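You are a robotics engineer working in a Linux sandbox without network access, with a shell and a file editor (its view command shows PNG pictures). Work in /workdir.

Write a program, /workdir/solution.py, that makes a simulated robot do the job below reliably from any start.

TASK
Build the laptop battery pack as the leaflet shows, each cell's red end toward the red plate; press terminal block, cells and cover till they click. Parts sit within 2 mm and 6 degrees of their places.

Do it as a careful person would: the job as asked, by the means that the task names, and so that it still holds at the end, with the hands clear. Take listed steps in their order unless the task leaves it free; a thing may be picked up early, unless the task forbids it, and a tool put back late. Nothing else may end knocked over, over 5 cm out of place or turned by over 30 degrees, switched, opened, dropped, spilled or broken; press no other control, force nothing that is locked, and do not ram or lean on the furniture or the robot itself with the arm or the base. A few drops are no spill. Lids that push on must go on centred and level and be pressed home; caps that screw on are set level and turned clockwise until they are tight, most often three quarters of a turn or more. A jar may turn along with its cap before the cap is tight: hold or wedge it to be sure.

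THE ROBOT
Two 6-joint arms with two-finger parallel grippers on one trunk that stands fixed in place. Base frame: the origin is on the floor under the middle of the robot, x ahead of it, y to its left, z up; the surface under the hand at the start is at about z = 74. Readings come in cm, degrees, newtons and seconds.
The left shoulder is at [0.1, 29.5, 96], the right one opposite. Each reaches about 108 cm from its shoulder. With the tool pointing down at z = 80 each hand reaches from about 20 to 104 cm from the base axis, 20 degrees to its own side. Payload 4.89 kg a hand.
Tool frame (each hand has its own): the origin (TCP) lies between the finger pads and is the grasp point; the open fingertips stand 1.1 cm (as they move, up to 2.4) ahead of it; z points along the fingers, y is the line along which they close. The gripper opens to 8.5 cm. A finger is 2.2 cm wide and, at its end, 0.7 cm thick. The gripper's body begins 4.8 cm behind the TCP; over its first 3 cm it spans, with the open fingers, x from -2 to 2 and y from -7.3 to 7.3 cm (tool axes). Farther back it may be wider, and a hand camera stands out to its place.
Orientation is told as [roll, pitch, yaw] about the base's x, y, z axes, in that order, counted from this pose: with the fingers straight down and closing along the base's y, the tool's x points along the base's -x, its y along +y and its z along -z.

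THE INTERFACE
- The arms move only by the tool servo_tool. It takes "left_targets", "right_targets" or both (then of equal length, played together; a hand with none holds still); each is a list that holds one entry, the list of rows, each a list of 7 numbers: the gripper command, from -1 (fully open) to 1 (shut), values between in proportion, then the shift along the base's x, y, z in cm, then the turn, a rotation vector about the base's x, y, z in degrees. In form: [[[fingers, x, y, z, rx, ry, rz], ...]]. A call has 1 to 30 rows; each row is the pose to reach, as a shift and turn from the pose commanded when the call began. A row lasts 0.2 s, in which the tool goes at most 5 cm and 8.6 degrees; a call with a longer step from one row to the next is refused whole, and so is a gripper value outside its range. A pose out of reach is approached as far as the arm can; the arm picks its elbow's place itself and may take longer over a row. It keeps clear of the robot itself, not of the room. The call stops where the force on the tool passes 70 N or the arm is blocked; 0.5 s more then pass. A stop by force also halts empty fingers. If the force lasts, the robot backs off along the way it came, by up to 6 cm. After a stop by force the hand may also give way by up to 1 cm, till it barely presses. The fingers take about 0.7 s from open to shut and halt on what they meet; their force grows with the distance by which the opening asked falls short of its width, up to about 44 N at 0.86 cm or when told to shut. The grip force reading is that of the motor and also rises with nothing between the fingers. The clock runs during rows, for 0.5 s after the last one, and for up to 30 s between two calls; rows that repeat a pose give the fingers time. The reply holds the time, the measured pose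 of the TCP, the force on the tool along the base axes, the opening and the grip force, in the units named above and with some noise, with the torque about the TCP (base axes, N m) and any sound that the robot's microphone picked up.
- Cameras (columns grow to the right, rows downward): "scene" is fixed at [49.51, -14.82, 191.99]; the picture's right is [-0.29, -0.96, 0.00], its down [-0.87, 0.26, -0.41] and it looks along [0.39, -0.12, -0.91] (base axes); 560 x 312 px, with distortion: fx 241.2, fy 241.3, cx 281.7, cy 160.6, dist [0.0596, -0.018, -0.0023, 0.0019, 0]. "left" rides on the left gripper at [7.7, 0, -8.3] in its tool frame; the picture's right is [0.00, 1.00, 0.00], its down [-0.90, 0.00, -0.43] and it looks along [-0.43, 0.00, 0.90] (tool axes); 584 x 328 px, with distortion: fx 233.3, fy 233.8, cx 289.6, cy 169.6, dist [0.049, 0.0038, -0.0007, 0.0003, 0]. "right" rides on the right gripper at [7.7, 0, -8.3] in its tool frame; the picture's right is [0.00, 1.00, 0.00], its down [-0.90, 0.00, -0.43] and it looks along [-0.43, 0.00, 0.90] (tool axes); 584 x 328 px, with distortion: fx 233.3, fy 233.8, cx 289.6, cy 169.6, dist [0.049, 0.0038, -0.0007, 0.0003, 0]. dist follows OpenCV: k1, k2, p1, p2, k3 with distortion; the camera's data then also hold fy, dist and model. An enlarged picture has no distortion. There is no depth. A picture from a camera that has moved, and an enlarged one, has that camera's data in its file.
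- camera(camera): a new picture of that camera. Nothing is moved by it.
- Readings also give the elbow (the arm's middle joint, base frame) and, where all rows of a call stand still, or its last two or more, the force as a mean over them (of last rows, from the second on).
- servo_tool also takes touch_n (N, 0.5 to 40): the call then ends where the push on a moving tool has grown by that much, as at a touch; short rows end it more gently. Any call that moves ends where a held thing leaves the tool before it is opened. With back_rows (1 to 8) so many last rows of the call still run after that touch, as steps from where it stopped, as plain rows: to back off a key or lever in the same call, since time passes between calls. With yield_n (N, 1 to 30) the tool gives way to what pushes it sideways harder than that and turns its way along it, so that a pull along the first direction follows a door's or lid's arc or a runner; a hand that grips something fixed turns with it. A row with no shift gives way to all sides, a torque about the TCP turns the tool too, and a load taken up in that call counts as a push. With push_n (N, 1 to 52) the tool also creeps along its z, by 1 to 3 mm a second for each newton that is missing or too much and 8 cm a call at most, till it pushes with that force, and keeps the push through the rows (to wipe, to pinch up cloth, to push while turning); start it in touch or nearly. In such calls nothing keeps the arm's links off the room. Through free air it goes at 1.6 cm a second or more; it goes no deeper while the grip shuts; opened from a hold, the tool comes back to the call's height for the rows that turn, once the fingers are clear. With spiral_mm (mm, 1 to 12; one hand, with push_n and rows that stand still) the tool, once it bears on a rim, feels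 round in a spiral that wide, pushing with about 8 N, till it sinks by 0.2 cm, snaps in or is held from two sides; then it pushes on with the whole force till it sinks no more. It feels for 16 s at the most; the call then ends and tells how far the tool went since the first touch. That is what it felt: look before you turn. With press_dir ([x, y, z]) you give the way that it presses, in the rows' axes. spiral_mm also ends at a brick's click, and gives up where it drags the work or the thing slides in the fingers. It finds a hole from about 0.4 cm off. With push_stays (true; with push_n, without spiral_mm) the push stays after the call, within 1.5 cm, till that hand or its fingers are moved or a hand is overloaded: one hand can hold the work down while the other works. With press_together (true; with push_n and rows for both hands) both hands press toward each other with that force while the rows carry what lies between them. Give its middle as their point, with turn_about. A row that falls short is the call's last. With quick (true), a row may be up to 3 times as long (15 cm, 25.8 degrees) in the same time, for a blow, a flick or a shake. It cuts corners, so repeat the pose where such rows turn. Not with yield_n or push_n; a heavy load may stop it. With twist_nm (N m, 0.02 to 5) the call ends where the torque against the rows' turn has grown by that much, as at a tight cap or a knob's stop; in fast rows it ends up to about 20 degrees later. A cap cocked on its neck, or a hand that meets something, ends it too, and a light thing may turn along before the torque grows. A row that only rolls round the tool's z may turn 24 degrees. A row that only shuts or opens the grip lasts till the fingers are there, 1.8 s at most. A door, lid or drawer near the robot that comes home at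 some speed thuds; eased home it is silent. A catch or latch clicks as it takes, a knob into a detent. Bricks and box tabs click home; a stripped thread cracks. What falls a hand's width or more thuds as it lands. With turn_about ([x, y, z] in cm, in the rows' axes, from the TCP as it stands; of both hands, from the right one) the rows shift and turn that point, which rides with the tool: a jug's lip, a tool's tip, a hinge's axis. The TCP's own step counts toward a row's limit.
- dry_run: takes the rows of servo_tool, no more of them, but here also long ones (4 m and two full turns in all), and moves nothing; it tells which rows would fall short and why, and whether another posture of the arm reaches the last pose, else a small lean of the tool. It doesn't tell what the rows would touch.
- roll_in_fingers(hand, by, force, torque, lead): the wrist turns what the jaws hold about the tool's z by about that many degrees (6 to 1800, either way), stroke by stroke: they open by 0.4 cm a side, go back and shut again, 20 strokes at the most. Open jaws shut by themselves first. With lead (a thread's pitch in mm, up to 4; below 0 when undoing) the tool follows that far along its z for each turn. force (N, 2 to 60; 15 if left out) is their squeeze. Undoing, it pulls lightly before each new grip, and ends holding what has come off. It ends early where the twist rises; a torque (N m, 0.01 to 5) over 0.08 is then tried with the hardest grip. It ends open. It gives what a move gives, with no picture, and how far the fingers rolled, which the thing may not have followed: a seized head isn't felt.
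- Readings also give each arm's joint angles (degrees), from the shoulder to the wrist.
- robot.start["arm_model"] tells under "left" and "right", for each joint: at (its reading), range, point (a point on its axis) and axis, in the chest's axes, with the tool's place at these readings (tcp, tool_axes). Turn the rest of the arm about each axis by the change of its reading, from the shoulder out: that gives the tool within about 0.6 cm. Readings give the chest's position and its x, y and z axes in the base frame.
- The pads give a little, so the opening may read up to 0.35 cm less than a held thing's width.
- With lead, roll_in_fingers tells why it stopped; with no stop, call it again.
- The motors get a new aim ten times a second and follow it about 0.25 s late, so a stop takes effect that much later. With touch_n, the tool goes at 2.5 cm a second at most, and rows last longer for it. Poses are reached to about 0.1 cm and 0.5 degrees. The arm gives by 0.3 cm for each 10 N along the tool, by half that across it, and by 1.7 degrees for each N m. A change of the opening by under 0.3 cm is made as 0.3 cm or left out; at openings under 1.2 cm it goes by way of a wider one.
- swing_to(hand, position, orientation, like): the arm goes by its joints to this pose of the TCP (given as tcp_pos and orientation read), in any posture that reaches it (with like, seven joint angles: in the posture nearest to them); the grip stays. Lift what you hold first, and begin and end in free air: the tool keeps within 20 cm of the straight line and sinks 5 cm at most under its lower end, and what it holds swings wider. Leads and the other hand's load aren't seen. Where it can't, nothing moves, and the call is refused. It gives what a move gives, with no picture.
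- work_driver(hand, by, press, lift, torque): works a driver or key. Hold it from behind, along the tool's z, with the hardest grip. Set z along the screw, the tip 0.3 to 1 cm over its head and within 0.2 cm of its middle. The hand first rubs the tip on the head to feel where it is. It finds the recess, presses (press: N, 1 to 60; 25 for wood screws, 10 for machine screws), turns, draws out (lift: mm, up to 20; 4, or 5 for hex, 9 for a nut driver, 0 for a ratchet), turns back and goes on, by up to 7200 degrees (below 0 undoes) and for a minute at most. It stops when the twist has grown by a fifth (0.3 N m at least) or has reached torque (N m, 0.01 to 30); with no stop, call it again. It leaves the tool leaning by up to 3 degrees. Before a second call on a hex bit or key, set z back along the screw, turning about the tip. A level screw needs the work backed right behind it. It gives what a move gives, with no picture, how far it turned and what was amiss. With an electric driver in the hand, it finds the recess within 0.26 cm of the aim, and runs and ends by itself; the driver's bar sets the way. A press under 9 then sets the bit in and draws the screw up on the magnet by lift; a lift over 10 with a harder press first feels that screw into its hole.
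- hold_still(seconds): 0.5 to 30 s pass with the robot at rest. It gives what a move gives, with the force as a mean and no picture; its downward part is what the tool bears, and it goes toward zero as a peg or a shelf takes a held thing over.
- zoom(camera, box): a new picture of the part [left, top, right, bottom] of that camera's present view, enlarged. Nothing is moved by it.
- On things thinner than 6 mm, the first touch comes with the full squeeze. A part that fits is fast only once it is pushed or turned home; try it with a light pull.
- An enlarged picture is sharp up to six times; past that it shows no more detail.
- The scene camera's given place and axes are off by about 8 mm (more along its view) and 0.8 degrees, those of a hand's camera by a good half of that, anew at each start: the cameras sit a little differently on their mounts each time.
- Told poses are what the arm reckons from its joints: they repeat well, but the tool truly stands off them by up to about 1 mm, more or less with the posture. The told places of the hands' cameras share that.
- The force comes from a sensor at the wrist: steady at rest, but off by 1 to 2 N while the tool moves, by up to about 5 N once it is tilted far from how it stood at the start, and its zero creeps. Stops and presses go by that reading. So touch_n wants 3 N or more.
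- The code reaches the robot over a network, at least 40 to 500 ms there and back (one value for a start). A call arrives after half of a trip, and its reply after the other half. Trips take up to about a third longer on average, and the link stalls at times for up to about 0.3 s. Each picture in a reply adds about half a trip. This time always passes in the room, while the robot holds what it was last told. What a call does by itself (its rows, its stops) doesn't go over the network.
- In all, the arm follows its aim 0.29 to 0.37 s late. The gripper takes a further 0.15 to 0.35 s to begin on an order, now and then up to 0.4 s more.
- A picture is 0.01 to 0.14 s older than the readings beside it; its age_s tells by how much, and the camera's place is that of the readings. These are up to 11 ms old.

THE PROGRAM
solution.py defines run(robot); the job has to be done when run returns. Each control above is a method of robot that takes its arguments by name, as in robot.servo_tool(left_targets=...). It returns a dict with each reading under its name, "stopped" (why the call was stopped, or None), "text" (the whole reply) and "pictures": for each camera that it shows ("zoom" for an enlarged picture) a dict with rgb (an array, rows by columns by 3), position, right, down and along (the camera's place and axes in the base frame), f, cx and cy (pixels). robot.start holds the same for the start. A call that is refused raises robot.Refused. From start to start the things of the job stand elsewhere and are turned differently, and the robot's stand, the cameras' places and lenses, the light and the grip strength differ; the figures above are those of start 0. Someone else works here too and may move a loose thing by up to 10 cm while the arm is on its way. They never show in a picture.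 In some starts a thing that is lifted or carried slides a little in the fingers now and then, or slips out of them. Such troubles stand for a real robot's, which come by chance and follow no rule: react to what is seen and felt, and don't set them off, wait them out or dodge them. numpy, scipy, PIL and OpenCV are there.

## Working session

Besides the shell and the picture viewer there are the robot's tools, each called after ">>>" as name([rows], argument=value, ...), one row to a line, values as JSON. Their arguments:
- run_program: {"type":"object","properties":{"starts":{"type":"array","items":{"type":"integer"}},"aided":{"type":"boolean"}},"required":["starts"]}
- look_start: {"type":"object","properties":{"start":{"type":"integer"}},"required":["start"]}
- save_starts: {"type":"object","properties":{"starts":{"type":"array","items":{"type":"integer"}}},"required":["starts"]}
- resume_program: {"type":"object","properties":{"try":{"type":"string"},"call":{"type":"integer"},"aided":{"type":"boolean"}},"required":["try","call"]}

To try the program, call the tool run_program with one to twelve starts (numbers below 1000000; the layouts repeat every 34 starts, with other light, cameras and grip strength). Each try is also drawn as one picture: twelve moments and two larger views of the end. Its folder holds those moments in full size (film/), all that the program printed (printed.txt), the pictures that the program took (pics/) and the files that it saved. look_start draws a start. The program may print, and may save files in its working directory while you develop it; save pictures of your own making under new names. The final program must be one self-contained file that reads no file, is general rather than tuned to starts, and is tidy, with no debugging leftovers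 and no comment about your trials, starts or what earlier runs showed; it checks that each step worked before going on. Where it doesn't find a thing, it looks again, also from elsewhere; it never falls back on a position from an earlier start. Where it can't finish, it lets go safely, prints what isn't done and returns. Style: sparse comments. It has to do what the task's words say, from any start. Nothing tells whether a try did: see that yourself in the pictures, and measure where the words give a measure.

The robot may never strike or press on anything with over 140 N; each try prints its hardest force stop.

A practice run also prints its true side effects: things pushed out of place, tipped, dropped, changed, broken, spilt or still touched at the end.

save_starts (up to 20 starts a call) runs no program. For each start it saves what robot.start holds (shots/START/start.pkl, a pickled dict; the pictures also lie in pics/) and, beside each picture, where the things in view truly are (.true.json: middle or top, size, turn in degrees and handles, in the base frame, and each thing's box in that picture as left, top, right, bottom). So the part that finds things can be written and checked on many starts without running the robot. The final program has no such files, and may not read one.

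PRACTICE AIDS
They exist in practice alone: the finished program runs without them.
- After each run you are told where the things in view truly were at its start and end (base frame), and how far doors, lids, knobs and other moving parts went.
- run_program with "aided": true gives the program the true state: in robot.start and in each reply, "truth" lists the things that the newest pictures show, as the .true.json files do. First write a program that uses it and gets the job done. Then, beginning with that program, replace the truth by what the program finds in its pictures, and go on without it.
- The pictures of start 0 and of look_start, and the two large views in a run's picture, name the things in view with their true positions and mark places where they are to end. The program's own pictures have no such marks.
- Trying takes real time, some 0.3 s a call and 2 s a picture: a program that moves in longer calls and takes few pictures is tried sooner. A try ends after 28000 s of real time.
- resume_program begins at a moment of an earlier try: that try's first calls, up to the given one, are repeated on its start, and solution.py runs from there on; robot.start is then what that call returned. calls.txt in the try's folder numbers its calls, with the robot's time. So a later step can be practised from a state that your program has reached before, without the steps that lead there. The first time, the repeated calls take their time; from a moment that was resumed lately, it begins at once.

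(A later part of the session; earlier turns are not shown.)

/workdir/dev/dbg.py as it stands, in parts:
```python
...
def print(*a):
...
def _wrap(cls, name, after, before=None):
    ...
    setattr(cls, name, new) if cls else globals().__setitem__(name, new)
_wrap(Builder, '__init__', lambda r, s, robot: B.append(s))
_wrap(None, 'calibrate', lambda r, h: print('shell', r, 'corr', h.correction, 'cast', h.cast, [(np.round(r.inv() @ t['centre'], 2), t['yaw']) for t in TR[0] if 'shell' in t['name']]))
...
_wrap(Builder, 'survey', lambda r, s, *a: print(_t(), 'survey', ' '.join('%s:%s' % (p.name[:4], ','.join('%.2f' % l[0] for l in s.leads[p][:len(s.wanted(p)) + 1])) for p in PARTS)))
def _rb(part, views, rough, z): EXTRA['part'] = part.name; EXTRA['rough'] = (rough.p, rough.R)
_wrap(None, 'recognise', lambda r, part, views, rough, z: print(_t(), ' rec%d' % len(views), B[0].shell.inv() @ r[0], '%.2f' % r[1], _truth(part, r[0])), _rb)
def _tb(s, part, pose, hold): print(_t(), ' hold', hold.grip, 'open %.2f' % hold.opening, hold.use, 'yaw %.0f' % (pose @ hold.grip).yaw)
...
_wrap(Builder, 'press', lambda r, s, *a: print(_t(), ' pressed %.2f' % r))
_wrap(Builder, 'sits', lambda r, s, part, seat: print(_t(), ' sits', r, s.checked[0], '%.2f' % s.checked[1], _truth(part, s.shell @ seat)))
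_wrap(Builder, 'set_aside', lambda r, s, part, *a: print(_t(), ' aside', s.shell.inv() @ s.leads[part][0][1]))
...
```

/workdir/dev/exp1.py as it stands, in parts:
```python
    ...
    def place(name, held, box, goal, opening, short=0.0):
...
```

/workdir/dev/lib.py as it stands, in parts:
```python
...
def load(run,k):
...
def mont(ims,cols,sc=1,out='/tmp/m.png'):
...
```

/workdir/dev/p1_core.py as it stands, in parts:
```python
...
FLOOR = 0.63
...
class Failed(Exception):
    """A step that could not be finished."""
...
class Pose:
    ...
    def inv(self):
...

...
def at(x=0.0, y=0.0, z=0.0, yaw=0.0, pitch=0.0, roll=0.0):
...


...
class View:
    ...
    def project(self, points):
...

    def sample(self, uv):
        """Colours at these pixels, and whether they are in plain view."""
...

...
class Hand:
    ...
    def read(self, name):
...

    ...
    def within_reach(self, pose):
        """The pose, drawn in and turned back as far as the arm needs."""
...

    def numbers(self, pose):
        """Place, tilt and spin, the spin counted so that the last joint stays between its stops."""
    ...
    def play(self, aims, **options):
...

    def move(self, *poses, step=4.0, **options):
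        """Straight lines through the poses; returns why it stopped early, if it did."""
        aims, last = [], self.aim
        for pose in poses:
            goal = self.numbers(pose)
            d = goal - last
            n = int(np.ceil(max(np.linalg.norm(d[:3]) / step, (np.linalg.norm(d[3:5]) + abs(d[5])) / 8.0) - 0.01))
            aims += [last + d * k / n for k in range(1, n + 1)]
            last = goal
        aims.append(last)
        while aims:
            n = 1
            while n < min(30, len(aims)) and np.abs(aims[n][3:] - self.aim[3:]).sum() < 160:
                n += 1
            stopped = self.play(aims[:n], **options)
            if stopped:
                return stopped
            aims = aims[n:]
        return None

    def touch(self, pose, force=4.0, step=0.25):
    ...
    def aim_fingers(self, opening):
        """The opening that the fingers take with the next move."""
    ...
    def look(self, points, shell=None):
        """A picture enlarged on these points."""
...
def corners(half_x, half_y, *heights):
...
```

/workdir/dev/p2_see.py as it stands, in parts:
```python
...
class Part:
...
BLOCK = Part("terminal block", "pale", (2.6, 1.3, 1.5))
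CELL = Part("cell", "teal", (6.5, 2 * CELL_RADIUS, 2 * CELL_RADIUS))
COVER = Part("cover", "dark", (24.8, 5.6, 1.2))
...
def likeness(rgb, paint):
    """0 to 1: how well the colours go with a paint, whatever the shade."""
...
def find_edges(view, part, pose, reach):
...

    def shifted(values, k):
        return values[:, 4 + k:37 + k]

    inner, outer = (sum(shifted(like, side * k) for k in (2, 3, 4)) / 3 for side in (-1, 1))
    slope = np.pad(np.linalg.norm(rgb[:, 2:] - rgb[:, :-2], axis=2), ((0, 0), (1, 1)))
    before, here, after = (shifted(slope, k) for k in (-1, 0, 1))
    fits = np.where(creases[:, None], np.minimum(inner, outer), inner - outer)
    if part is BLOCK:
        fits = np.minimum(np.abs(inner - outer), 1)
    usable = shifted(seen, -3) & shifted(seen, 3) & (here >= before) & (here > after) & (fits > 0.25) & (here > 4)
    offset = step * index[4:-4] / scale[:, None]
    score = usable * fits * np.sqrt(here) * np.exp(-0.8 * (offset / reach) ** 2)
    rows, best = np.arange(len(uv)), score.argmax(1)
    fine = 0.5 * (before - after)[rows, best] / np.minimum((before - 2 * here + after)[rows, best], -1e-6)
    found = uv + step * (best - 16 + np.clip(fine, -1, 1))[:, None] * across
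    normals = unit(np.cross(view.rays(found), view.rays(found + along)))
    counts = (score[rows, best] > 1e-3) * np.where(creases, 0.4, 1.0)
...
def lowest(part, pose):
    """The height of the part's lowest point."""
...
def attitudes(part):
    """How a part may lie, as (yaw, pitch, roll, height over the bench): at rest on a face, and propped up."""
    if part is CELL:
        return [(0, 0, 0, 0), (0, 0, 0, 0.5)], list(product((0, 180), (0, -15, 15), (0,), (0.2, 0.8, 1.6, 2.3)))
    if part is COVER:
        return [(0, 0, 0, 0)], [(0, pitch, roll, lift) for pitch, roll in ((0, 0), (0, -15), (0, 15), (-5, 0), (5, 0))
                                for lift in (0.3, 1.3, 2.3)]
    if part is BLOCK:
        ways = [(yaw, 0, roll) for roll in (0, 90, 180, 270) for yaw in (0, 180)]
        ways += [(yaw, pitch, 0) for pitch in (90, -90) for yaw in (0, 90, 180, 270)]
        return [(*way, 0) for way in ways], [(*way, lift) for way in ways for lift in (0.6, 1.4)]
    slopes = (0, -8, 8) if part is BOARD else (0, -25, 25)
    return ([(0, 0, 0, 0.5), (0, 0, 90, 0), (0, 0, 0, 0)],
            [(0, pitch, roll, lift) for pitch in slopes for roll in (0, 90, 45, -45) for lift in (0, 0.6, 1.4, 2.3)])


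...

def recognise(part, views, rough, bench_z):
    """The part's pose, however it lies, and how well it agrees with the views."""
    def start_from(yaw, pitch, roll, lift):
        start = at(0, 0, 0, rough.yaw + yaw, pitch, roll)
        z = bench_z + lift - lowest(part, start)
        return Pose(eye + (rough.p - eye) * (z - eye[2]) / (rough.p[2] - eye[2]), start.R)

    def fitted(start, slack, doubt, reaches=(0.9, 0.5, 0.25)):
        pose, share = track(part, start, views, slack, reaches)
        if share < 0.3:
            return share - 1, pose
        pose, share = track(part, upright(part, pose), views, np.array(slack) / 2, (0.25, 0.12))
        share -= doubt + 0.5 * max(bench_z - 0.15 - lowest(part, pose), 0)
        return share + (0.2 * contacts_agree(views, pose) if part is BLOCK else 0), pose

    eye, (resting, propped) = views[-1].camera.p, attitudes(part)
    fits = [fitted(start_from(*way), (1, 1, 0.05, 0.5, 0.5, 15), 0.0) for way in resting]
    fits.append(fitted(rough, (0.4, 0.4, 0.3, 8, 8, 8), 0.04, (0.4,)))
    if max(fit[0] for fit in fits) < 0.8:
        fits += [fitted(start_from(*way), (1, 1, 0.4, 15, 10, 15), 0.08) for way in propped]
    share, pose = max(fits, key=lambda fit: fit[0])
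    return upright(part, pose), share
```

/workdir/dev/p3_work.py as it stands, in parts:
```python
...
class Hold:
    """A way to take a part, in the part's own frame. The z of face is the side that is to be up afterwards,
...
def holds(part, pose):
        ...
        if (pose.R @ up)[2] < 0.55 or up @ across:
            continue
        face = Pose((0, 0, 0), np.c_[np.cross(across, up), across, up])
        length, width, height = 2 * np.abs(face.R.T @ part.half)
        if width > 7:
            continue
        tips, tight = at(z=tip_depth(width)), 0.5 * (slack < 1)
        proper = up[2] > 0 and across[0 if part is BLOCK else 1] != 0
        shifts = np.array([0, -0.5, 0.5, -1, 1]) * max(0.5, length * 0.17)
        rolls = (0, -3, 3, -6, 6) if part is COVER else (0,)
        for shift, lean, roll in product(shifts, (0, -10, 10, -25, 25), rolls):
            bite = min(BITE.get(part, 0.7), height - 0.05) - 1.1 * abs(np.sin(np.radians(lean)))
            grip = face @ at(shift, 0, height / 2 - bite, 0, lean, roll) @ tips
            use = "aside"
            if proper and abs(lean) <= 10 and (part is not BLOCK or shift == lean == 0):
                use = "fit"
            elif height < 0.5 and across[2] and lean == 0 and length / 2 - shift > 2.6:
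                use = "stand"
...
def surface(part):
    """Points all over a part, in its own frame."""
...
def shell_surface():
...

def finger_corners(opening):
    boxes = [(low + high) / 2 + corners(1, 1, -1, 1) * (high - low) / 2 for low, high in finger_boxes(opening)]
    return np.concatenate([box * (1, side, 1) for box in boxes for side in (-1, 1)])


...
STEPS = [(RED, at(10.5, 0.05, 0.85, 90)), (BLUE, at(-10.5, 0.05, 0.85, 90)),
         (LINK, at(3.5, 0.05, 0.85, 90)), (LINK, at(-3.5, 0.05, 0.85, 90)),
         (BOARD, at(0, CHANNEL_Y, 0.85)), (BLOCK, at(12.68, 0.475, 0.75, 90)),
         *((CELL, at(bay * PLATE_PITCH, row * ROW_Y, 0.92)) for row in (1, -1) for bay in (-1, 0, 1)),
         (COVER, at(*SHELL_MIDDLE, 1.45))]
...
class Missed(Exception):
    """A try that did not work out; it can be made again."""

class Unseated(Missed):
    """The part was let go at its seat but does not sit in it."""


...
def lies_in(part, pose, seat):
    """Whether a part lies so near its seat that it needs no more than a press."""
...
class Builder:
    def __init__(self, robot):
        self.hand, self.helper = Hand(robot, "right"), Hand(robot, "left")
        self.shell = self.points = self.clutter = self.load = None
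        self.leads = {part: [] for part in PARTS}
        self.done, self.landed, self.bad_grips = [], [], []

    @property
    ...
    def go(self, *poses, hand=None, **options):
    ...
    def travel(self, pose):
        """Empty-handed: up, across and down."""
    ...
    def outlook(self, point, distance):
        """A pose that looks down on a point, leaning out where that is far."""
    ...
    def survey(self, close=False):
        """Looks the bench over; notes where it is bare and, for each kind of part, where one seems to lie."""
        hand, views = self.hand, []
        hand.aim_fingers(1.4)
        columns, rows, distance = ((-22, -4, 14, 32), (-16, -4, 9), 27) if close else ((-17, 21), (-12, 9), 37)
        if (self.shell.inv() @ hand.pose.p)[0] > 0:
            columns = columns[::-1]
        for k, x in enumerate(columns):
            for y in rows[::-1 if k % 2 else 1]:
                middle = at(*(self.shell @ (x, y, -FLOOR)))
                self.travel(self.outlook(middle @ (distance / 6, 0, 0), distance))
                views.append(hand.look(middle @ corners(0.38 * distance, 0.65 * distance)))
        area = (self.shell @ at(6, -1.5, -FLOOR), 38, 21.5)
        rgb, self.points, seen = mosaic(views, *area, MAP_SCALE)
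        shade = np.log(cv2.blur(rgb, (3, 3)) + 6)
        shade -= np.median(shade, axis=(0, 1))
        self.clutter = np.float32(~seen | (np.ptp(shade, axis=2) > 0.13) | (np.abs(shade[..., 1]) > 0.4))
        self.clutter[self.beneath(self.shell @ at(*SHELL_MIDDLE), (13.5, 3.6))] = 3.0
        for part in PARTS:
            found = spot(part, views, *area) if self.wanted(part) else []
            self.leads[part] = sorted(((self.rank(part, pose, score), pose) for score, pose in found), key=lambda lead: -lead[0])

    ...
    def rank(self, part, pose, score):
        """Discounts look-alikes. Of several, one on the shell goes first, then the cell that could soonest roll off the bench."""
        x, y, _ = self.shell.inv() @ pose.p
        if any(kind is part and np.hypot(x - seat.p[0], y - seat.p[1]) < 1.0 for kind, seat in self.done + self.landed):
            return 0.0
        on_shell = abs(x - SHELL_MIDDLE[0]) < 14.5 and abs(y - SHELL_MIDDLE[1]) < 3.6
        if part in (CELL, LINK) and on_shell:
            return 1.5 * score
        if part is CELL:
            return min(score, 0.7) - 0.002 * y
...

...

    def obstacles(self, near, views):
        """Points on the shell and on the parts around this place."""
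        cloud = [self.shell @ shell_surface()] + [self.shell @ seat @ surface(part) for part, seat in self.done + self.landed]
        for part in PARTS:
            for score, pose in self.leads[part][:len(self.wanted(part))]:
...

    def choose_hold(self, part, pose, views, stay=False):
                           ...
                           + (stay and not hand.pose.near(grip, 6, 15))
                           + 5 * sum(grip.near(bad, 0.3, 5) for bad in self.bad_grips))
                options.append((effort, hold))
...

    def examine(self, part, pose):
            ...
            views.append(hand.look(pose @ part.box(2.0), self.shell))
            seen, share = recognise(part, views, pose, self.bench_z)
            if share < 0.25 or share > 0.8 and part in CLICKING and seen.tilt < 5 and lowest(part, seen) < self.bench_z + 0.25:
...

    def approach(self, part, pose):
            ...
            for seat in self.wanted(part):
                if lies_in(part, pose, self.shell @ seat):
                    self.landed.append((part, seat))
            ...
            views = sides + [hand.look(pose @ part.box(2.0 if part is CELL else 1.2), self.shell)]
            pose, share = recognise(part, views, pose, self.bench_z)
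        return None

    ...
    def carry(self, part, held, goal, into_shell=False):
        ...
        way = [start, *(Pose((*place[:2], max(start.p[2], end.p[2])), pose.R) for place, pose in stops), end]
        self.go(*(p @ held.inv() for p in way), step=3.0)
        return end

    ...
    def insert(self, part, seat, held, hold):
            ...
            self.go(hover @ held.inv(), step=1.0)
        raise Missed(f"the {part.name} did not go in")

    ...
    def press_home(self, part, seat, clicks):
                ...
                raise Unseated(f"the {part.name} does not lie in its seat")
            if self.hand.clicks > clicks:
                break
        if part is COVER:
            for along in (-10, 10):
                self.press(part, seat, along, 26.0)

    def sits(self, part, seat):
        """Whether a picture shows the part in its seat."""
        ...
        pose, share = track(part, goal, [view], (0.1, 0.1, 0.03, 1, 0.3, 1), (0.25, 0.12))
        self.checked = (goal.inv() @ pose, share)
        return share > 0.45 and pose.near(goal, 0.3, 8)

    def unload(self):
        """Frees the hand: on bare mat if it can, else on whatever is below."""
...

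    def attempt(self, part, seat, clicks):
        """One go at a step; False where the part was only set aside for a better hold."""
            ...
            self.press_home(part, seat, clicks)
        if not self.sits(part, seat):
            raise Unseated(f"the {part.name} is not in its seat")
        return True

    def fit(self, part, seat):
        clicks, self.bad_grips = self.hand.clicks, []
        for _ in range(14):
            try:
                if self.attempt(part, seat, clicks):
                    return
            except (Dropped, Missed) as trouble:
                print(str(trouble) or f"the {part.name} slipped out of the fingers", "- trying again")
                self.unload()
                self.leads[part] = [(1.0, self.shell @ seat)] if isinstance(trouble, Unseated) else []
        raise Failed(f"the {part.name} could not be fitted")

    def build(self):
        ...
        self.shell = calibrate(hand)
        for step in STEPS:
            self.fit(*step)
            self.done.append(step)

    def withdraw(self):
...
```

```bash
cd /workdir; grep -n "=====" runs/020_start15/log.txt; awk '/===== 7|===== 8|===== 9|===== 10/{p=1} p' runs/020_start15/log.txt | head -90 | cut -c1-170
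```

```text
3:[56 v10] ===== 0 plus plate
14:[126 v19] ===== 1 minus plate
24:[159 v24] ===== 2 link plate
34:[190 v29] ===== 3 link plate
44:[220 v34] ===== 4 protection board
63:[306 v46] ===== 5 terminal block
79:[369 v56] ===== 6 cell
91:[416 v60] ===== 7 cell
111:[491 v70] ===== 8 cell
135:[590 v88] ===== 9 cell
185:[830 v126] ===== 10 cell
[416 v60] ===== 7 cell
[419 v61]  rec1 (22.70 -11.95 0.46 | 0.0 -0.9 90.5) 0.94 true-est [-0.18  0.1   0.15] yaw -0.7 tilt 6
[422 v62]  rec2 (22.58 -12.00 0.65 | 0.0 -0.3 90.1) 0.93 true-est [-0.13 -0.02 -0.04] yaw -0.2 tilt 6
[422 v62]  hold (-0.00 0.00 2.14 | 0.0 0.0 0.0) open 3.22 fit yaw 0
[429 v62]  taken 1.80
      route [ 23. -12.] [28. -6.] [-0. -6.] [-0.  1.]
[433 v62]  ! FORCED DROP at (28.02 -6.04 5.80 | 0.0 -0.1 15.0)
the cell slipped out of the fingers - trying again
[445 v66] survey cove:0.95,0.46 cell:0.72,0.71,0.71,0.70,0.69,0.69 plus: minu: link: prot: term:
[450 v67]  rec1 (33.67 -11.51 0.24 | 0.0 -0.5 -87.5) 1.00 true-est [ 0.14  0.03 -0.14] yaw 0.4 tilt 0
[452 v68]  rec2 (33.68 -11.51 0.22 | 0.0 -0.2 -87.3) 1.00 true-est [ 0.14  0.02 -0.11] yaw 0.2 tilt 0
[452 v68]  hold (0.00 0.00 2.14 | 0.0 0.0 180.0) open 3.22 fit yaw 3
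[460 v68]  taken 1.84
      route [ 34. -12.] [21. -4.] [-0. -6.] [-0.  1.]
[467 v69]  inhand (-0.00 0.02 0.00 | 0.0 0.0 0.1) true-est [ 0.14 -0.07 -0.05] yaw -0.2 tilt 1
[479 v69]  lower True (-0.05 -0.05 1.20 | -0.1 0.1 0.0) [0.1 0.5 0.4]
      ! [488]  ['heard: snap']
      press 26 z 4.08 [-2.9  0.3 27.2] [-0.02  0.22  0.  ]
[490 v69]  pressed -0.14
[491 v70]  sits True (-0.03 0.00 -0.01 | 0.0 -0.2 -0.0) 0.87 true-est [ 0.12 -0.09 -0.11] yaw -0.1 tilt 11
[491 v70] ===== 8 cell
[497 v71]  rec1 (13.16 -6.16 0.24 | -0.0 1.1 5.8) 0.93 true-est [ 0.04 -0.1  -0.13] yaw 0.1 tilt 0
[499 v72]  rec2 (13.14 -6.15 0.26 | 0.0 1.2 6.0) 0.93 true-est [ 0.05 -0.11 -0.15] yaw -0.2 tilt 0
[499 v72]  hold (-0.00 0.00 2.14 | 0.0 0.0 0.0) open 3.22 fit yaw -84
[507 v72]  taken 1.84
      route [13. -6.] [12. -7.] [ 7. -5.] [7. 1.]
[509 v73]  inhand (0.00 0.02 0.00 | 0.0 -0.0 0.2) true-est [ 0.09 -0.12 -0.14] yaw -0.2 tilt 2
[513 v73]  ! FORCED DROP at (6.89 1.05 5.12 | -0.0 0.1 -0.2)
the cell slipped out of the fingers - trying again
[525 v77] survey cove:0.95,0.38 cell:1.40,0.71,0.69,0.69,0.64 plus: minu: link: prot: term:
[531 v78]  rec1 (5.29 0.39 2.16 | 0.0 3.3 178.2) 0.73 true-est [-1.7  -0.64 -1.45] yaw -178.3 tilt 6
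[534 v79]  rec2 (5.45 1.10 0.88 | 0.0 -0.5 -179.7) 0.70 true-est [-1.65  0.13 -0.06] yaw 179.6 tilt 6
[537 v80]  rec3 (5.46 1.09 0.88 | 0.0 -0.3 -179.7) 0.68 true-est [-1.64  0.13 -0.06] yaw 179.5 tilt 6
[537 v80]  hold (0.00 -0.00 2.14 | 0.0 0.0 180.0) open 3.22 fit yaw -90
      ! force right [ 1.   0.1 15.4] [ 0.    0.01 -0.28] (73.46 -27.54 78.68 | 0.2 0.4 -89.7)
the cell slipped out of the fingers - trying again
[562 v84] survey cove:0.95,0.38 cell:1.36,0.86,0.80,0.77,0.71 plus: minu: link: prot: term:
[569 v85]  rec1 (6.80 1.02 1.05 | -0.0 1.2 0.4) 0.59 true-est [ 0.2  -0.04 -0.24] yaw -0.5 tilt 58
[572 v86]  rec2 (5.39 1.14 0.88 | 0.0 -0.3 179.7) 0.57 true-est [-1.61  0.16 -0.06] yaw -179.8 tilt 58
[580 v87]  rec3 (6.90 1.09 0.89 | 0.0 -0.7 -0.3) 0.59 true-est [ 0.1  -0.11 -0.08] yaw 0.2 tilt 58
      ! [587]  ['heard: snap']
      press 26 z 4.03 [-4.4 -0.9 25.7] [-0.09  0.2  -0.01]
[588 v87]  pressed -0.19
[590 v88]  sits True (-0.02 0.01 -0.00 | -0.0 -0.1 -0.1) 0.78 true-est [ 0.08 -0.11 -0.11] yaw -0.2 tilt 61
[590 v88] ===== 9 cell
[595 v89]  rec1 (1.25 -0.63 0.34 | 0.0 6.7 38.3) -0.74 true-est [0.08 2.06 0.48] yaw -38.4 tilt 11
[606 v93] survey cove:0.95,0.38 cell:1.33,1.33,0.81,0.80 plus: minu: link: prot: term:
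[613 v94]  rec1 (-1.65 0.54 1.97 | 0.0 4.8 176.9) 0.62 true-est [-1.59 -0.63 -1.3 ] yaw -177.0 tilt 11
[616 v95]  rec2 (-1.53 1.15 0.87 | 0.0 -0.2 179.9) 0.72 true-est [-1.61  0.07 -0.06] yaw 179.9 tilt 11
[619 v96]  rec1 (6.72 0.81 1.42 | -0.0 5.0 2.6) 0.57 true-est [ 0.41  0.13 -0.58] yaw -2.7 tilt 61
[621 v97]  rec2 (5.48 1.13 0.88 | 0.0 -0.4 179.9) 0.54 true-est [-1.6   0.17 -0.06] yaw 180.0 tilt 61
[633 v101] survey cove:0.95,0.38 cell:1.33,0.82,0.81,0.79 plus: minu: link: prot: term:
[641 v102]  rec1 (-1.55 1.16 0.86 | 0.0 0.4 179.6) 0.67 true-est [-1.63  0.06 -0.06] yaw -179.7 tilt 11
[644 v103]  rec2 (-1.56 1.14 0.89 | 0.0 -0.1 179.9) 0.64 true-est [-1.64  0.05 -0.08] yaw 179.9 tilt 11
[647 v104]  rec1 (-1.19 -0.49 3.72 | 0.0 -31.4 26.4) 0.20 true-est [ 0.05  0.84 -3.44] yaw -26.5 tilt 11
[652 v105]  rec1 (-1.87 -0.75 3.48 | 0.0 -8.7 -169.4) 0.31 true-est [-2.63 -1.44 -2.3 ] yaw 169.2 tilt 11
[655 v106]  rec2 (-1.65 -1.59 1.26 | 0.0 16.2 5.7) -0.74 true-est [2.03 2.48 0.12] yaw -5.8 tilt 11
[680 v118] survey cove:0.94,0.39 cell:0.81,0.71,0.69,0.69 plus: minu: link: prot: term:
[687 v119]  rec1 (-0.39 -1.26 1.38 | 0.0 23.4 -158.9) 0.35 true-est [-0.95 -2.01 -1.03] yaw 158.7 tilt 11
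[689 v120]  rec2 (1.22 -0.98 1.01 | 0.0 23.6 -157.7) -0.82 true-est [ 0.34 -2.34 -0.07] yaw 157.6 tilt 11
[692 v121]  rec1 (27.92 -6.08 0.20 | 0.0 0.8 43.7) 0.94 true-est [-0.05 -0.12 -0.09] yaw 0.1 tilt 5
[694 v122]  rec2 (27.89 -6.07 0.26 | 0.0 0.8 43.9) 0.93 true-est [-0.04 -0.14 -0.15] yaw -0.1 tilt 5
[694 v122]  hold (0.00 0.00 2.14 | 0.0 0.0 0.0) open 3.22 fit yaw -46
[702 v122]  taken 1.84
      route [28. -6.] [28. -6.] [-7. -6.] [-7. -1.]
[707 v123]  inhand (-0.01 0.05 -0.01 | 0.0 0.0 0.2) true-est [ 0.09 -0.08 -0.17] yaw 0.2 tilt 1
[712 v123]  feel_in miss
[716 v123]  feel_in miss
[720 v123]  feel_in miss
[724 v123]  feel_in miss
[728 v123]  feel_in miss
[735 v123]  feel_in miss
[739 v123]  feel_in miss
[745 v123]  feel_in miss
[749 v123]  feel_in miss
[749 v123]  lower False (0.30 0.06 2.16 | -0.0 -0.2 0.1) [0.4 0.7 0.3]
[750 v124]  inhand (0.02 0.02 0.01 | 0.0 -0.0 0.1) true-est [ 0.09 -0.17 -0.16] yaw -0.4 tilt 2
[756 v124]  feel_in miss
[762 v124]  feel_in miss
[766 v124]  feel_in miss
[773 v124]  feel_in miss
[777 v124]  feel_in miss
[783 v124]  feel_in miss
[787 v124]  feel_in miss
[794 v124]  feel_in miss
[798 v124]  feel_in miss
[798 v124]  lower False (0.27 0.04 2.24 | 0.1 0.3 -0.2) [0.5 0.3 0.6]
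[799 v125]  inhand (-0.01 -0.04 -0.01 | -0.0 -0.0 -0.0) true-est [ 0.06 -0.12 -0.11] yaw 0.1 tilt 2
[809 v125]  feel_in miss
[818 v125]  lower True (-0.10 0.02 1.17 | 0.0 -0.2 -0.2) [0.7 0.3 1. ]
```

```bash
cd /workdir; sed -n 3,75p runs/020_start14/log.txt | cut -c1-165; ls runs/020_start14 | head -40 | tr '\n' ' '
```

```text
shell (71.99 -22.00 74.73 | 0.0 0.0 -90.0) corr (-0.36 -0.27 -0.24 | 0.1 0.2 0.1) cast [1.02 1.   0.93] [(array([1.  , 0.51, 0.47]), -90.0)]
[56 v10] ===== 0 plus plate
[66 v14] survey cove:0.94,0.52 cell:0.74,0.74,0.74,0.72,0.71,0.69,0.43 plus:0.69,0.43 minu:0.95 link:0.92,0.77 prot:0.71 term:0.79,0.58
[98 v15]  rec1 (-10.71 -8.47 1.08 | 22.0 -6.9 97.4) 0.66 true-est [-0.09 -0.25 -0.33] yaw 3.6 tilt 0
[101 v16]  rec2 (-10.58 -8.55 0.70 | -0.2 0.0 101.3) 0.62 true-est [ 0.05  0.01 -0.03] yaw -0.2 tilt 0
[105 v17]  rec3 (-10.58 -8.53 0.71 | -0.5 0.0 101.3) 0.67 true-est [ 0.04  0.01 -0.04] yaw -0.2 tilt 0
[105 v17]  hold (0.00 0.00 2.55 | 0.0 0.0 0.0) open 1.74 fit yaw 11
[115 v17]  taken 0.39
      route [-11.  -9.] [-2. -6.] [11. -6.] [11.  0.]
[118 v17]  ! FORCED DROP at (-2.01 -5.98 6.10 | -0.3 -0.0 95.6)
the plus plate slipped out of the fingers - trying again
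[128 v21] survey cove:0.92,0.52 cell:0.74,0.74,0.74,0.72,0.71,0.69,0.43 plus:0.87,0.42 minu:0.94 link:0.93,0.88 prot:0.71 term:0.82,0.67
[161 v22]  rec1 (-9.32 -8.16 -0.36 | 74.8 -5.1 99.0) 0.82 true-est [-0.06  0.24  0.39] yaw 8.1 tilt 90
[163 v23]  rec2 (-8.95 -8.20 0.04 | -90.0 0.2 101.7) 0.79 true-est [0.01 0.07 0.04] yaw 5.4 tilt 90
[168 v24]  rec3 (-8.95 -8.18 0.03 | 89.6 0.2 101.5) 0.84 true-est [-0.   -0.06 -0.05] yaw 5.6 tilt 90
[168 v24]  hold (0.00 2.07 0.00 | -90.0 -90.0 0.0) open 5.58 aside yaw -79
the plus plate was not gripped - trying again
[188 v28] survey cove:0.90,0.50 cell:0.74,0.74,0.74,0.72,0.71,0.69,0.43 plus:0.89,0.42 minu:0.96 link:0.87,0.86 prot:0.72 term:0.86,0.67
[220 v29]  rec1 (-9.19 -8.21 0.03 | 71.6 -1.5 100.1) 0.80 true-est [-0.02 -0.11  0.16] yaw 1.9 tilt 90
[224 v30]  rec2 (-9.02 -8.21 0.05 | 89.9 0.2 101.2) 0.81 true-est [ 0.   -0.08  0.02] yaw 0.9 tilt 90
[228 v31]  rec3 (-9.01 -8.20 0.07 | -90.0 0.3 101.1) 0.85 true-est [-0.    0.1  -0.01] yaw 1.0 tilt 90
[228 v31]  hold (-0.00 -2.07 0.50 | 90.0 90.0 0.0) open 5.58 aside yaw -79
the plus plate was not gripped - trying again
[249 v35] survey cove:0.93,0.51 cell:0.74,0.74,0.74,0.72,0.71,0.69,0.42 plus:0.86,0.42 minu:0.95 link:0.87,0.82 prot:0.69 term:0.82,0.62
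[281 v36]  rec1 (-9.36 -8.12 -0.29 | 73.0 -2.6 100.0) 0.83 true-est [-0.03  0.14  0.42] yaw 0.0 tilt 90
[285 v37]  rec2 (-9.02 -8.17 0.05 | 89.9 0.3 101.4) 0.84 true-est [ 0.07 -0.08  0.03] yaw -1.4 tilt 90
[290 v38]  rec3 (-9.09 -8.20 0.22 | 70.5 -0.5 101.1) 0.72 true-est [ 0.08 -0.27  0.02] yaw -1.1 tilt 90
[290 v38]  hold (0.00 2.23 0.38 | 0.0 80.0 90.0) open 5.58 aside yaw 101
the plus plate was not gripped - trying again
[315 v42] survey cove:0.94,0.52 cell:0.74,0.74,0.74,0.72,0.71,0.69,0.42 plus:0.90,0.43 minu:0.94 link:0.88,0.84 prot:0.66 term:0.80,0.66
[338 v43]  rec1 (-9.32 -8.11 -0.24 | 72.7 -2.6 100.1) 0.85 true-est [-0.03  0.11  0.37] yaw -5.1 tilt 90
[341 v44]  rec2 (-9.02 -8.13 0.03 | 89.9 0.1 101.7) 0.80 true-est [ 0.03 -0.06  0.03] yaw -6.6 tilt 90
[345 v45]  rec3 (-9.09 -8.16 0.18 | 70.3 -0.1 101.5) 0.69 true-est [ 0.04 -0.23  0.03] yaw -6.5 tilt 90
[349 v46]  rec3 (-9.02 -8.13 0.03 | 89.8 0.1 101.7) 0.88 true-est [ 0.03 -0.06  0.03] yaw -6.7 tilt 90
[351 v47]  rec3 (-9.02 -8.14 0.04 | 89.9 0.1 101.7) 0.71 true-est [ 0.03 -0.07  0.03] yaw -6.6 tilt 90
[351 v47]  hold (0.00 2.07 -0.25 | -90.0 90.0 0.0) open 5.58 aside yaw 102
the plus plate was not gripped - trying again
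[373 v51] survey cove:0.92,0.51 cell:0.74,0.74,0.74,0.72,0.71,0.69,0.42 plus:0.82,0.42 minu:0.91 link:0.90,0.81 prot:0.72 term:0.83,0.69
[391 v52]  rec1 (-8.00 -8.13 1.07 | 27.9 31.5 118.7) 0.79 true-est [ 1.08  0.43 -0.93] yaw -29.6 tilt 90
[393 v53]  rec2 (-9.01 -8.05 0.04 | 89.9 0.3 102.1) 0.82 true-est [ 0.05 -0.07  0.02] yaw -13.0 tilt 90
[397 v54]  rec3 (-9.00 -8.06 0.07 | 89.7 0.3 102.0) 0.87 true-est [ 0.06 -0.1   0.02] yaw -13.0 tilt 90
[397 v54]  hold (0.00 2.07 -0.25 | -90.0 -90.0 0.0) open 5.58 aside yaw -78
the plus plate was not gripped - trying again
[417 v58] survey cove:0.93,0.52 cell:0.74,0.74,0.74,0.72,0.71,0.69,0.43 plus:0.85,0.43 minu:0.92 link:0.90,0.83 prot:0.79 term:0.80,0.64
[435 v59]  rec1 (-9.34 -7.89 -0.30 | 73.7 -4.0 100.1) 0.81 true-est [-0.05  0.17  0.4 ] yaw -15.0 tilt 90
[437 v60]  rec2 (-9.02 -7.93 0.02 | 89.9 0.1 102.3) 0.84 true-est [ 0.02 -0.05  0.03] yaw -17.3 tilt 90
[441 v61]  rec3 (-9.02 -7.93 0.03 | 89.9 0.1 102.4) 0.71 true-est [ 0.03 -0.06  0.03] yaw -17.4 tilt 90
[441 v61]  hold (0.00 2.07 0.00 | -90.0 90.0 0.0) open 5.58 aside yaw 102
the plus plate was not gripped - trying again
[463 v65] survey cove:0.94,0.52 cell:0.74,0.74,0.74,0.72,0.71,0.69,0.43 plus:0.87,0.42 minu:0.94 link:0.86,0.82 prot:0.80 term:0.78,0.62
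[484 v66]  rec1 (-9.36 -7.88 -0.32 | 74.2 -4.2 100.2) 0.81 true-est [-0.06  0.19  0.42] yaw -10.2 tilt 90
[487 v67]  rec2 (-9.02 -7.92 0.04 | 89.9 0.2 102.6) 0.82 true-est [ 0.02 -0.06  0.03] yaw -12.6 tilt 90
[491 v68]  rec3 (-9.02 -7.92 0.05 | 89.6 0.2 102.5) 0.78 true-est [ 0.01 -0.08  0.02] yaw -12.5 tilt 90
[491 v68]  hold (0.00 2.23 -0.38 | 180.0 -80.0 90.0) open 5.58 aside yaw -77
the plus plate was not gripped - trying again
[514 v72] survey cove:0.96,0.52 cell:0.74,0.74,0.74,0.72,0.71,0.69,0.43 plus:0.73,0.42 minu:0.89 link:0.86,0.82 prot:0.84 term:0.76,0.67
[547 v73]  rec1 (-9.41 -7.71 -0.40 | 74.5 -3.5 101.5) 0.81 true-est [-0.05  0.25  0.49] yaw -8.5 tilt 90
[549 v74]  rec2 (-9.04 -7.76 0.03 | 88.7 0.6 103.3) 0.74 true-est [ 0.05 -0.06  0.06] yaw -10.3 tilt 90
[555 v75]  rec3 (-9.03 -7.76 0.04 | 89.7 0.4 103.4) 0.83 true-est [ 0.05 -0.07  0.05] yaw -10.3 tilt 90
[555 v75]  hold (0.00 2.07 -0.25 | -90.0 -90.0 0.0) open 5.58 aside yaw -77
the plus plate was not gripped - trying again
[576 v79] survey cove:0.92,0.53 cell:0.74,0.74,0.74,0.72,0.71,0.69,0.43 plus:0.79,0.43 minu:0.87 link:0.92,0.77 prot:0.83 term:0.82,0.63
[607 v80]  rec1 (-9.45 -7.54 -0.33 | 74.8 -4.4 101.4) 0.84 true-est [-0.1   0.21  0.41] yaw -5.4 tilt 90
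[610 v81]  rec2 (-9.10 -7.60 0.04 | 89.9 0.1 103.9) 0.80 true-est [ 0.   -0.07  0.01] yaw -7.8 tilt 90
[615 v82]  rec3 (-9.09 -7.60 0.07 | 89.8 0.3 103.9) 0.84 true-est [ 0.01 -0.1  -0.  ] yaw -7.8 tilt 90
[615 v82]  hold (-0.00 2.07 -0.50 | -90.0 -90.0 0.0) open 5.58 aside yaw -76
the plus plate was not gripped - trying again
[635 v86] survey cove:0.93,0.52 cell:0.74,0.74,0.74,0.72,0.71,0.69,0.43 plus:0.79,0.42 minu:0.88 link:0.84,0.70 prot:0.79 term:0.81,0.63
[667 v87]  rec1 (-9.44 -7.54 -0.19 | 70.1 -4.2 102.3) 0.85 true-est [-0.02  0.04  0.38] yaw -27.2 tilt 90
[670 v88]  rec2 (-9.13 -7.51 0.03 | -89.9 0.1 104.8) 0.72 true-est [ 0.    0.06 -0.03] yaw -29.7 tilt 90
[676 v89]  rec3 (-9.13 -7.50 0.03 | 89.7 0.0 104.6) 0.81 true-est [-0.   -0.06  0.03] yaw -29.5 tilt 90
[676 v89]  hold (0.00 2.07 -0.00 | -90.0 -90.0 0.0) open 5.58 aside yaw -75
the plus plate was not gripped - trying again
calls.txt film film.png log.txt pics printed.txt solution.py v001_find_shell.pkl v002_find_shell.pkl v003_calibrate.pkl v004_calibrate.pkl v005_calibrate.pkl v006_calibrate.pkl v007_calibrate.pkl v008_calibrate.pkl v009_calibrate.pkl v010_calibrate.pkl v011_survey.pkl v012_survey.pkl v013_survey.pkl v014_survey.pkl v015_examine.pkl v016_examine.pkl v017_approach.pkl v018_survey.pkl v019_survey.pkl v020_survey.pkl v021_survey.pkl v022_examine.pkl v023_examine.pkl v024_approach.pkl v025_survey.pkl v026_survey.pkl v027_survey.pkl v028_survey.pkl v029_examine.pkl v030_examine.pkl v031_approach.pkl v032_survey.pkl v033_survey.pkl 
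```

```bash
cd /workdir; cat > /tmp/a.py <<'E'
exec(open('/workdir/dev/lib.py').read())
ims=[load('020_start14',k).rgb for k in (22,23,24,17)]
mont(ims,2,1.0)
E
python3 /tmp/a.py; grep -n "" runs/020_start14/calls.txt | sed -n 58,80p | cut -c1-220
```

```text
58:58 162.9 s zoom
59:59 168.2 s servo_tool
60:60 168.2 s zoom
61:61 169.8 s servo_tool
62:62 172.3 s servo_tool
63:63 174.1 s servo_tool
64:64 175.7 s servo_tool
65:65 177.2 s servo_tool
66:66 180.8 s servo_tool
67:67 180.9 s zoom
68:68 182.7 s servo_tool
69:69 182.8 s zoom
70:70 185.8 s servo_tool
71:71 185.8 s zoom
72:72 187.8 s servo_tool
73:73 187.9 s zoom
74:74 220.3 s servo_tool
75:75 220.4 s zoom
76:76 224.0 s servo_tool
77:77 224.1 s zoom
78:78 228.5 s servo_tool
79:79 228.6 s zoom
80:80 230.3 s servo_tool
```

View /tmp/m.png

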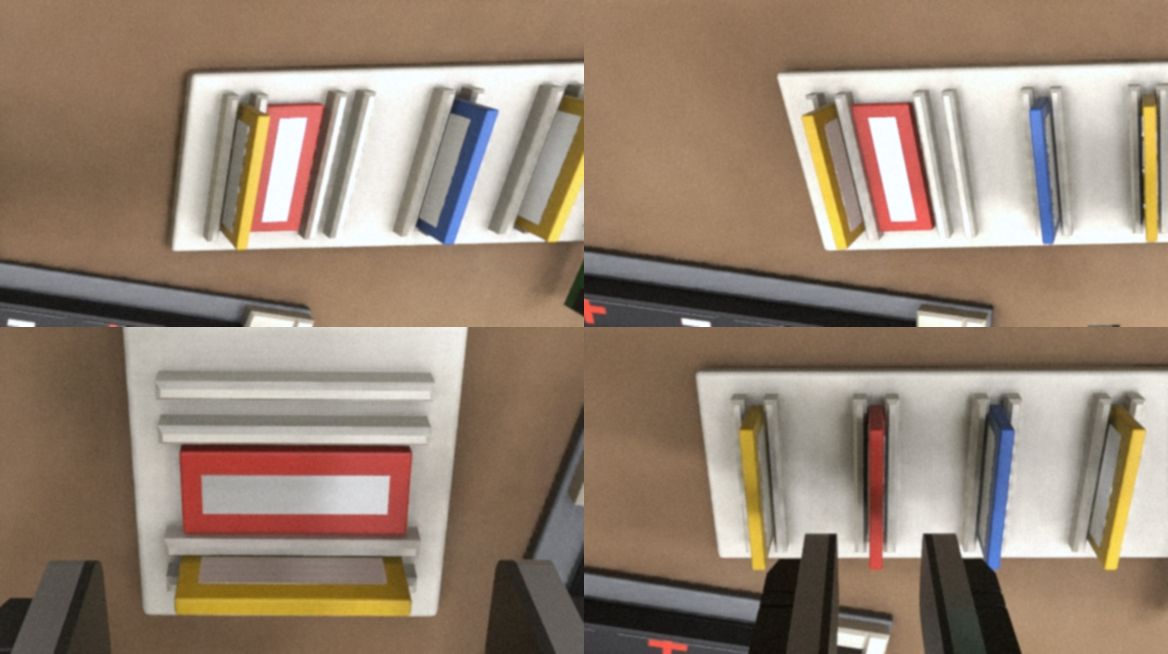

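```bash
cd /workdir; cp dev/p1_core.py /tmp/p1.bak; cp dev/p2_see.py /tmp/p2.bak; cp dev/p3_work.py /tmp/p3.bak
cat > /tmp/e.py <<'E'
def sub(f, a, b):
    s = open(f).read(); assert s.count(a) == 1, (f, s.count(a), a[:60]); open(f, 'w').write(s.replace(a, b))
P1, P2, P3 = '/workdir/dev/p1_core.py', '/workdir/dev/p2_see.py', '/workdir/dev/p3_work.py'
E
cat > /tmp/e1.py <<'E'
exec(open('/tmp/e.py').read())
sub(P1, '''    def move(self, *poses, step=4.0, **options):
        """Straight lines through the poses; returns why it stopped early, if it did."""
        aims, last = [], self.aim
        for pose in poses:
            goal = self.numbers(pose)
            d = goal - last
            n = int(np.ceil(max(np.linalg.norm(d[:3]) / step, (np.linalg.norm(d[3:5]) + abs(d[5])) / 8.0) - 0.01))
            aims += [last + d * k / n for k in range(1, n + 1)]
            last = goal
        aims.append(last)
        while aims:
            n = 1
            while n < min(30, len(aims)) and np.abs(aims[n][3:] - self.aim[3:]).sum() < 160:
                n += 1
            stopped = self.play(aims[:n], **options)
            if stopped:
                return stopped
            aims = aims[n:]
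        return None
''', '''    def steps(self, goals, step):
        """Rows from the present aim through the goals; the last one is repeated so that the arm settles."""
        aims, last = [], self.aim
        for goal in goals:
            d = goal - last
            n = int(np.ceil(max(np.linalg.norm(d[:3]) / step, (np.linalg.norm(d[3:5]) + abs(d[5])) / 8.0) - 0.01))
            aims += [last + d * k / n for k in range(1, n + 1)]
            last = goal
        return aims + [last]

    def move(self, *poses, step=4.0, **options):
        """Straight lines through the poses; returns why it stopped early, if it did."""
        aims = [self.numbers(pose) for pose in poses]
        while aims:
            aims, n = self.steps(aims, step), 1
            while n < min(30, len(aims)) and np.abs(aims[n][3:] - self.aim[3:]).sum() < 160:
                n += 1
            stopped = self.play(aims[:n], **options)
            if stopped:
                return stopped
            aims = aims[n:-1]
        return None
''')
sub(P2, '''def recognise(part, views, rough, bench_z):
    """The part's pose, however it lies, and how well it agrees with the views."""
''', '''def overlap(part, pose, cloud):
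    """How deep these points would reach into the part."""
    q = np.abs(pose.inv() @ cloud)
    if part is CELL:
        q[:, 1], q[:, 2] = np.hypot(q[:, 1], q[:, 2]), 0
    return (part.half - q).min(1).max()


def recognise(part, views, rough, hints, bench_z, solid):
    """The part's pose, however it lies, and how well it agrees with the views. It can't reach into solid points."""
''')
sub(P2, '''        share -= doubt + 0.5 * max(bench_z - 0.15 - lowest(part, pose), 0)
''', '''        share -= doubt + 0.5 * max(bench_z - 0.15 - lowest(part, pose), 0)
        if part is not COVER:
            share -= max(overlap(part, pose, solid) - 0.3, 0)
''')
sub(P2, '''    fits.append(fitted(rough, (0.4, 0.4, 0.3, 8, 8, 8), 0.04, (0.4,)))
''', '''    fits += [fitted(hint, (0.4, 0.4, 0.3, 8, 8, 8), 0.04, (0.4,)) for hint in (rough, *hints)]
''')
sub(P2, '''for lift in (0.3, 1.3, 2.3)]''', '''for lift in (0.3, 0.9, 1.6, 2.3)]''')
sub(P3, '''        shifts = np.array([0, -0.5, 0.5, -1, 1]) * max(0.5, length * 0.17)
''', '''        shifts = np.array([0, -0.5, 0.5, -1, 1] + [-1.7, 1.7] * (part is CELL and length > 6)) * max(0.5, length * 0.17)
''')
sub(P3, '''        if part is BLOCK:
            # Taken with''', '''        if height < 0.5:
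            # A corner of the fingertips reaches down between ribs.
            grip = face @ at(0, 0, 0.05 - height / 2, 0, 40) @ at(-1.1) @ tips
            yield 15.5 + tight, Hold(grip, face, width, slack, "aside")
        if part is BLOCK:
            # Taken with''')
sub(P3, '''def finger_corners(opening):''', '''def resemblance(grip, other):
    """How likely a grip is to fail where the other one did."""
    same_line = abs(grip.R[:, 1] @ other.R[:, 1]) > 0.9 and grip.R[:, 2] @ other.R[:, 2] > 0.88
    return 0.5 * grip.near(other, 0.3, 5) + 0.5 * (same_line and np.linalg.norm(grip.p - other.p) < 2.0)


def finger_corners(opening):''')
sub(P3, '''5 * sum(grip.near(bad, 0.3, 5) for bad in self.bad_grips))''', '''6 * sum(resemblance(grip, bad) for bad in self.bad_grips))''')
sub(P3, '''        if any(kind is part and np.hypot(x - seat.p[0], y - seat.p[1]) < 1.0 for kind, seat in self.done + self.landed):
            return 0.0
''', '''        in_line = part is CELL and abs(pose.R[:, 0] @ self.shell.R[:, 1]) < 0.2
        if any(kind is part and np.hypot((x - seat.p[0]) / (2.5 if in_line else 1), y - seat.p[1]) < 1.0
               for kind, seat in self.done + self.landed):
            return 0.0
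''')
sub(P3, '''    def obstacles(self, near, views):
        """Points on the shell and on the parts around this place."""
        cloud = [self.shell @ shell_surface()] + [self.shell @ seat @ surface(part) for part, seat in self.done + self.landed]
''', '''    def solid(self):
        """Points on the shell and on the parts in it."""
        return self.shell @ np.concatenate([shell_surface()] + [seat @ surface(part) for part, seat in self.done + self.landed])

    def identify(self, part, views, rough, *hints):
        seats = [self.shell @ seat for kind, seat in STEPS if kind is part]
        near = [seat for seat in seats if np.linalg.norm((seat.p - rough.p)[:2]) < 2.5]
        return recognise(part, views, rough, [*hints, *near], self.bench_z, self.solid())

    def obstacles(self, near, views):
        """Points on the shell and on the parts around this place."""
        cloud = [self.solid()]
''')
sub(P3, '''        hand, views = self.hand, []
        side = np.sign(''', '''        hand, views, seen = self.hand, [], pose
        side = np.sign(''')
sub(P3, '''seen, share = recognise(part, views, pose, self.bench_z)''', '''seen, share = self.identify(part, views, pose, seen)''')
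sub(P3, '''pose, share = recognise(part, views, pose, self.bench_z)''', '''pose, share = self.identify(part, views, pose)''')
sub(P3, '''                if lies_in(part, pose, self.shell @ seat):''', '''                if lies_in(part, pose, self.shell @ seat) and self.unseated < 3:''')
sub(P3, '''        self.done, self.landed, self.bad_grips = [], [], []
''', '''        self.done, self.landed, self.bad_grips, self.unseated = [], [], [], 0
''')
sub(P3, '''        self.go(*(p @ held.inv() for p in way), step=3.0)
''', '''        self.go(*(self.hand.within_reach(p @ held.inv()) for p in way[:-1]), end @ held.inv(), step=3.0)
''')
sub(P3, '''        if not self.sits(part, seat):
            raise Unseated''', '''        if found and not self.sits(part, seat):
            raise Unseated''')
sub(P3, '''            if self.hand.clicks > clicks:
                break
''', '''            if self.hand.clicks > clicks:
                break
        else:
            print(f"No click was heard from the {part.name}, though it lies at its full depth.")
''')
sub(P3, '''    def unload(self):''', '''    def inspect(self):
        """Looks the pack over from above and strikes off what has left its seat; whether anything has."""
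        hand, missing = self.hand, [step for step in self.done if step[0] is not BLOCK]
        hand.aim_fingers(8.5)
        for x in (0, -6, 6):
            if missing:
                self.travel(self.outlook(self.shell @ (x, 1.5, 0), 22))
                view = hand.look(self.shell @ corners(11.5, 3.5, 0, 2))
                missing = [(part, seat) for part, seat in missing if painted(view, part, self.shell @ seat) < 0.3]
        for step in missing:
            print(f"The {step[0].name} has left its seat.")
            self.done.remove(step)
        return bool(missing)

    def unload(self):''')
sub(P2, '''def overlap(part''', '''def painted(view, part, pose):
    """The share of the part's top along which its paint shows."""
    top = [[(x, y, part.half[2]) for y in np.arange(-0.2, 0.21, 0.04)] for x in np.linspace(-0.9, 0.9, 19) * part.half[0]]
    rgb, seen = view.sample(view.project(pose @ top))
    return float(((likeness(rgb, part.paint) > 0.4) & seen).any(1).mean())


def overlap(part''')
sub(P3, '''class Unseated(Missed):''', '''class Blocked(Missed):
    """The part would not go into its seat."""


class Unseated(Missed):''')
sub(P3, '''raise Missed(f"the {part.name} did not go in")''', '''raise Blocked(f"the {part.name} did not go in")''')
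sub(P3, '''        clicks, self.bad_grips = self.hand.clicks, []
        for _ in range(14):
            try:
                if self.attempt(part, seat, clicks):
                    return
            except (Dropped, Missed) as trouble:
                print(str(trouble) or f"the {part.name} slipped out of the fingers", "- trying again")
                self.unload()
                self.leads[part] = [(1.0, self.shell @ seat)] if isinstance(trouble, Unseated) else []
        raise Failed(f"the {part.name} could not be fitted")
''', '''        """Does a step, unless it turns out that an earlier one has to be done again."""
        clicks, self.bad_grips, self.unseated = self.hand.clicks, [], 0
        for _ in range(14):
            try:
                if self.attempt(part, seat, clicks):
                    self.done.append((part, seat))
                    return
            except (Dropped, Missed, self.hand.robot.Refused) as trouble:
                print(str(trouble) or f"the {part.name} slipped out of the fingers", "- trying again")
                self.unload()
                self.unseated += isinstance(trouble, Unseated)
                self.leads[part] = [(1.0, self.shell @ seat)] if isinstance(trouble, Unseated) else []
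                if isinstance(trouble, Blocked) and self.inspect():
                    return
        raise Failed(f"the {part.name} could not be fitted")
''')
sub(P3, '''        for step in STEPS:
            self.fit(*step)
            self.done.append(step)
''', '''        for _ in range(2 * len(STEPS)):
            part, seat = next(step for step in STEPS if step not in self.done)
            if part is not COVER or not self.inspect():
                self.fit(part, seat)
            if len(self.done) == len(STEPS):
                return
        raise Failed("parts keep leaving their seats")
''')
sub(P3, '''        self.checked = (goal.inv() @ pose, share)
''', '')
D='/workdir/dev/dbg.py'
sub(D, '''def _rb(part, views, rough, z):''', '''def _rb(part, views, rough, *a):''')
sub(D, '''lambda r, part, views, rough, z: print''', '''lambda r, part, views, rough, *a: print''')
sub(D, '''s.checked[0], '%.2f' % s.checked[1],''', '''(s.shell @ seat).inv() @ EXTRA_T[0][0], '%.2f' % EXTRA_T[0][1],''')
sub(D, '''_wrap(Builder, '__init__',''', '''EXTRA_T = [None]
_wrap(None, 'track', lambda r, *a, **k: EXTRA_T.__setitem__(0, r))
_wrap(None, 'painted', lambda r, view, part, pose: print('      painted', part.name, '%.2f' % r))
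_wrap(Builder, '__init__',''')
E
python3 /tmp/e1.py && dev/build.sh dev/x_rand.py
cat > /tmp/a.py <<'E'
exec(open('/workdir/dev/lib.py').read())
import time
def solid(v):
    sh=Pose(*v.d['extra']['shell']); n=v.d['extra']['done']
    return sh, sh @ np.concatenate([shell_surface()] + [seat @ surface(part) for part, seat in STEPS[:n]])
def rec(run, ks, part, hints=()):
    vs=[load(run,k) for k in ks]; sh,cl=solid(vs[-1])
    nxt=load(run,ks[-1]+1); rough=Pose(*nxt.d['extra']['rough'])
    near=[sh@s for k,s in STEPS if k is part and np.linalg.norm(((sh@s).p-rough.p)[:2])<2.5]
    t=time.time(); p,s=recognise(part,vs,rough,[*hints,*near],sh.p[2]-FLOOR,cl)
    print(run,ks,'rough',sh.inv()@rough,'->',sh.inv()@p,'%.2f'%s,'%.1fs'%(time.time()-t)); return p
for ks in ((78,),(78,79),(78,79,80),(85,),(85,86),(94,),(94,95),(96,97)): rec('020_start15',ks,CELL)
for ks in ((166,),(166,167),(189,),(189,190)): rec('020_start12',ks,COVER)
E
python3 /tmp/a.py
```

```text
1598 solution.py
020_start15 (78,) rough (6.00 0.93 0.28 | 0.0 0.0 180.0) -> (6.95 1.06 0.92 | 0.0 1.2 0.2) 0.70 0.4s
020_start15 (78, 79) rough (6.00 0.93 0.28 | 0.0 0.0 180.0) -> (6.99 1.10 0.87 | 0.0 0.8 -0.2) 0.71 0.6s
020_start15 (78, 79, 80) rough (5.45 1.10 0.88 | 0.0 -0.5 -179.7) -> (6.98 1.10 0.87 | 0.0 0.8 -0.4) 0.69 0.9s
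020_start15 (85,) rough (6.00 1.21 0.28 | 0.0 0.0 180.0) -> (6.81 1.00 1.08 | 0.0 3.4 1.6) 0.60 0.4s
020_start15 (85, 86) rough (6.00 1.21 0.28 | 0.0 0.0 180.0) -> (6.88 1.11 0.90 | 0.0 -0.5 -0.8) 0.54 0.8s
020_start15 (94,) rough (-1.00 1.21 0.28 | 0.0 0.0 -180.0) -> (-0.12 1.04 1.06 | -0.0 2.2 1.1) 0.57 0.5s
020_start15 (94, 95) rough (-1.00 1.21 0.28 | 0.0 0.0 -180.0) -> (-0.00 1.14 0.87 | 0.0 0.3 -0.2) 0.66 0.8s
020_start15 (96, 97) rough (6.00 1.21 0.28 | 0.0 0.0 -180.0) -> (6.97 1.11 0.89 | 0.0 0.1 -0.5) 0.58 0.7s
020_start12 (166,) rough (0.75 -0.25 -0.03 | 0.0 0.0 -0.0) -> (0.96 0.49 1.59 | -0.0 0.0 -0.1) 0.81 0.1s
020_start12 (166, 167) rough (0.75 -0.25 -0.03 | 0.0 0.0 -0.0) -> (0.97 0.48 1.58 | -0.0 0.0 -0.1) 0.81 0.1s
020_start12 (189,) rough (1.00 0.25 -0.03 | 0.0 0.0 -0.0) -> (0.99 0.48 1.58 | -0.1 0.1 -0.1) 0.80 0.6s
020_start12 (189, 190) rough (1.00 0.25 -0.03 | 0.0 0.0 -0.0) -> (0.98 0.50 1.55 | -0.0 0.1 -0.1) 0.81 0.1s
```

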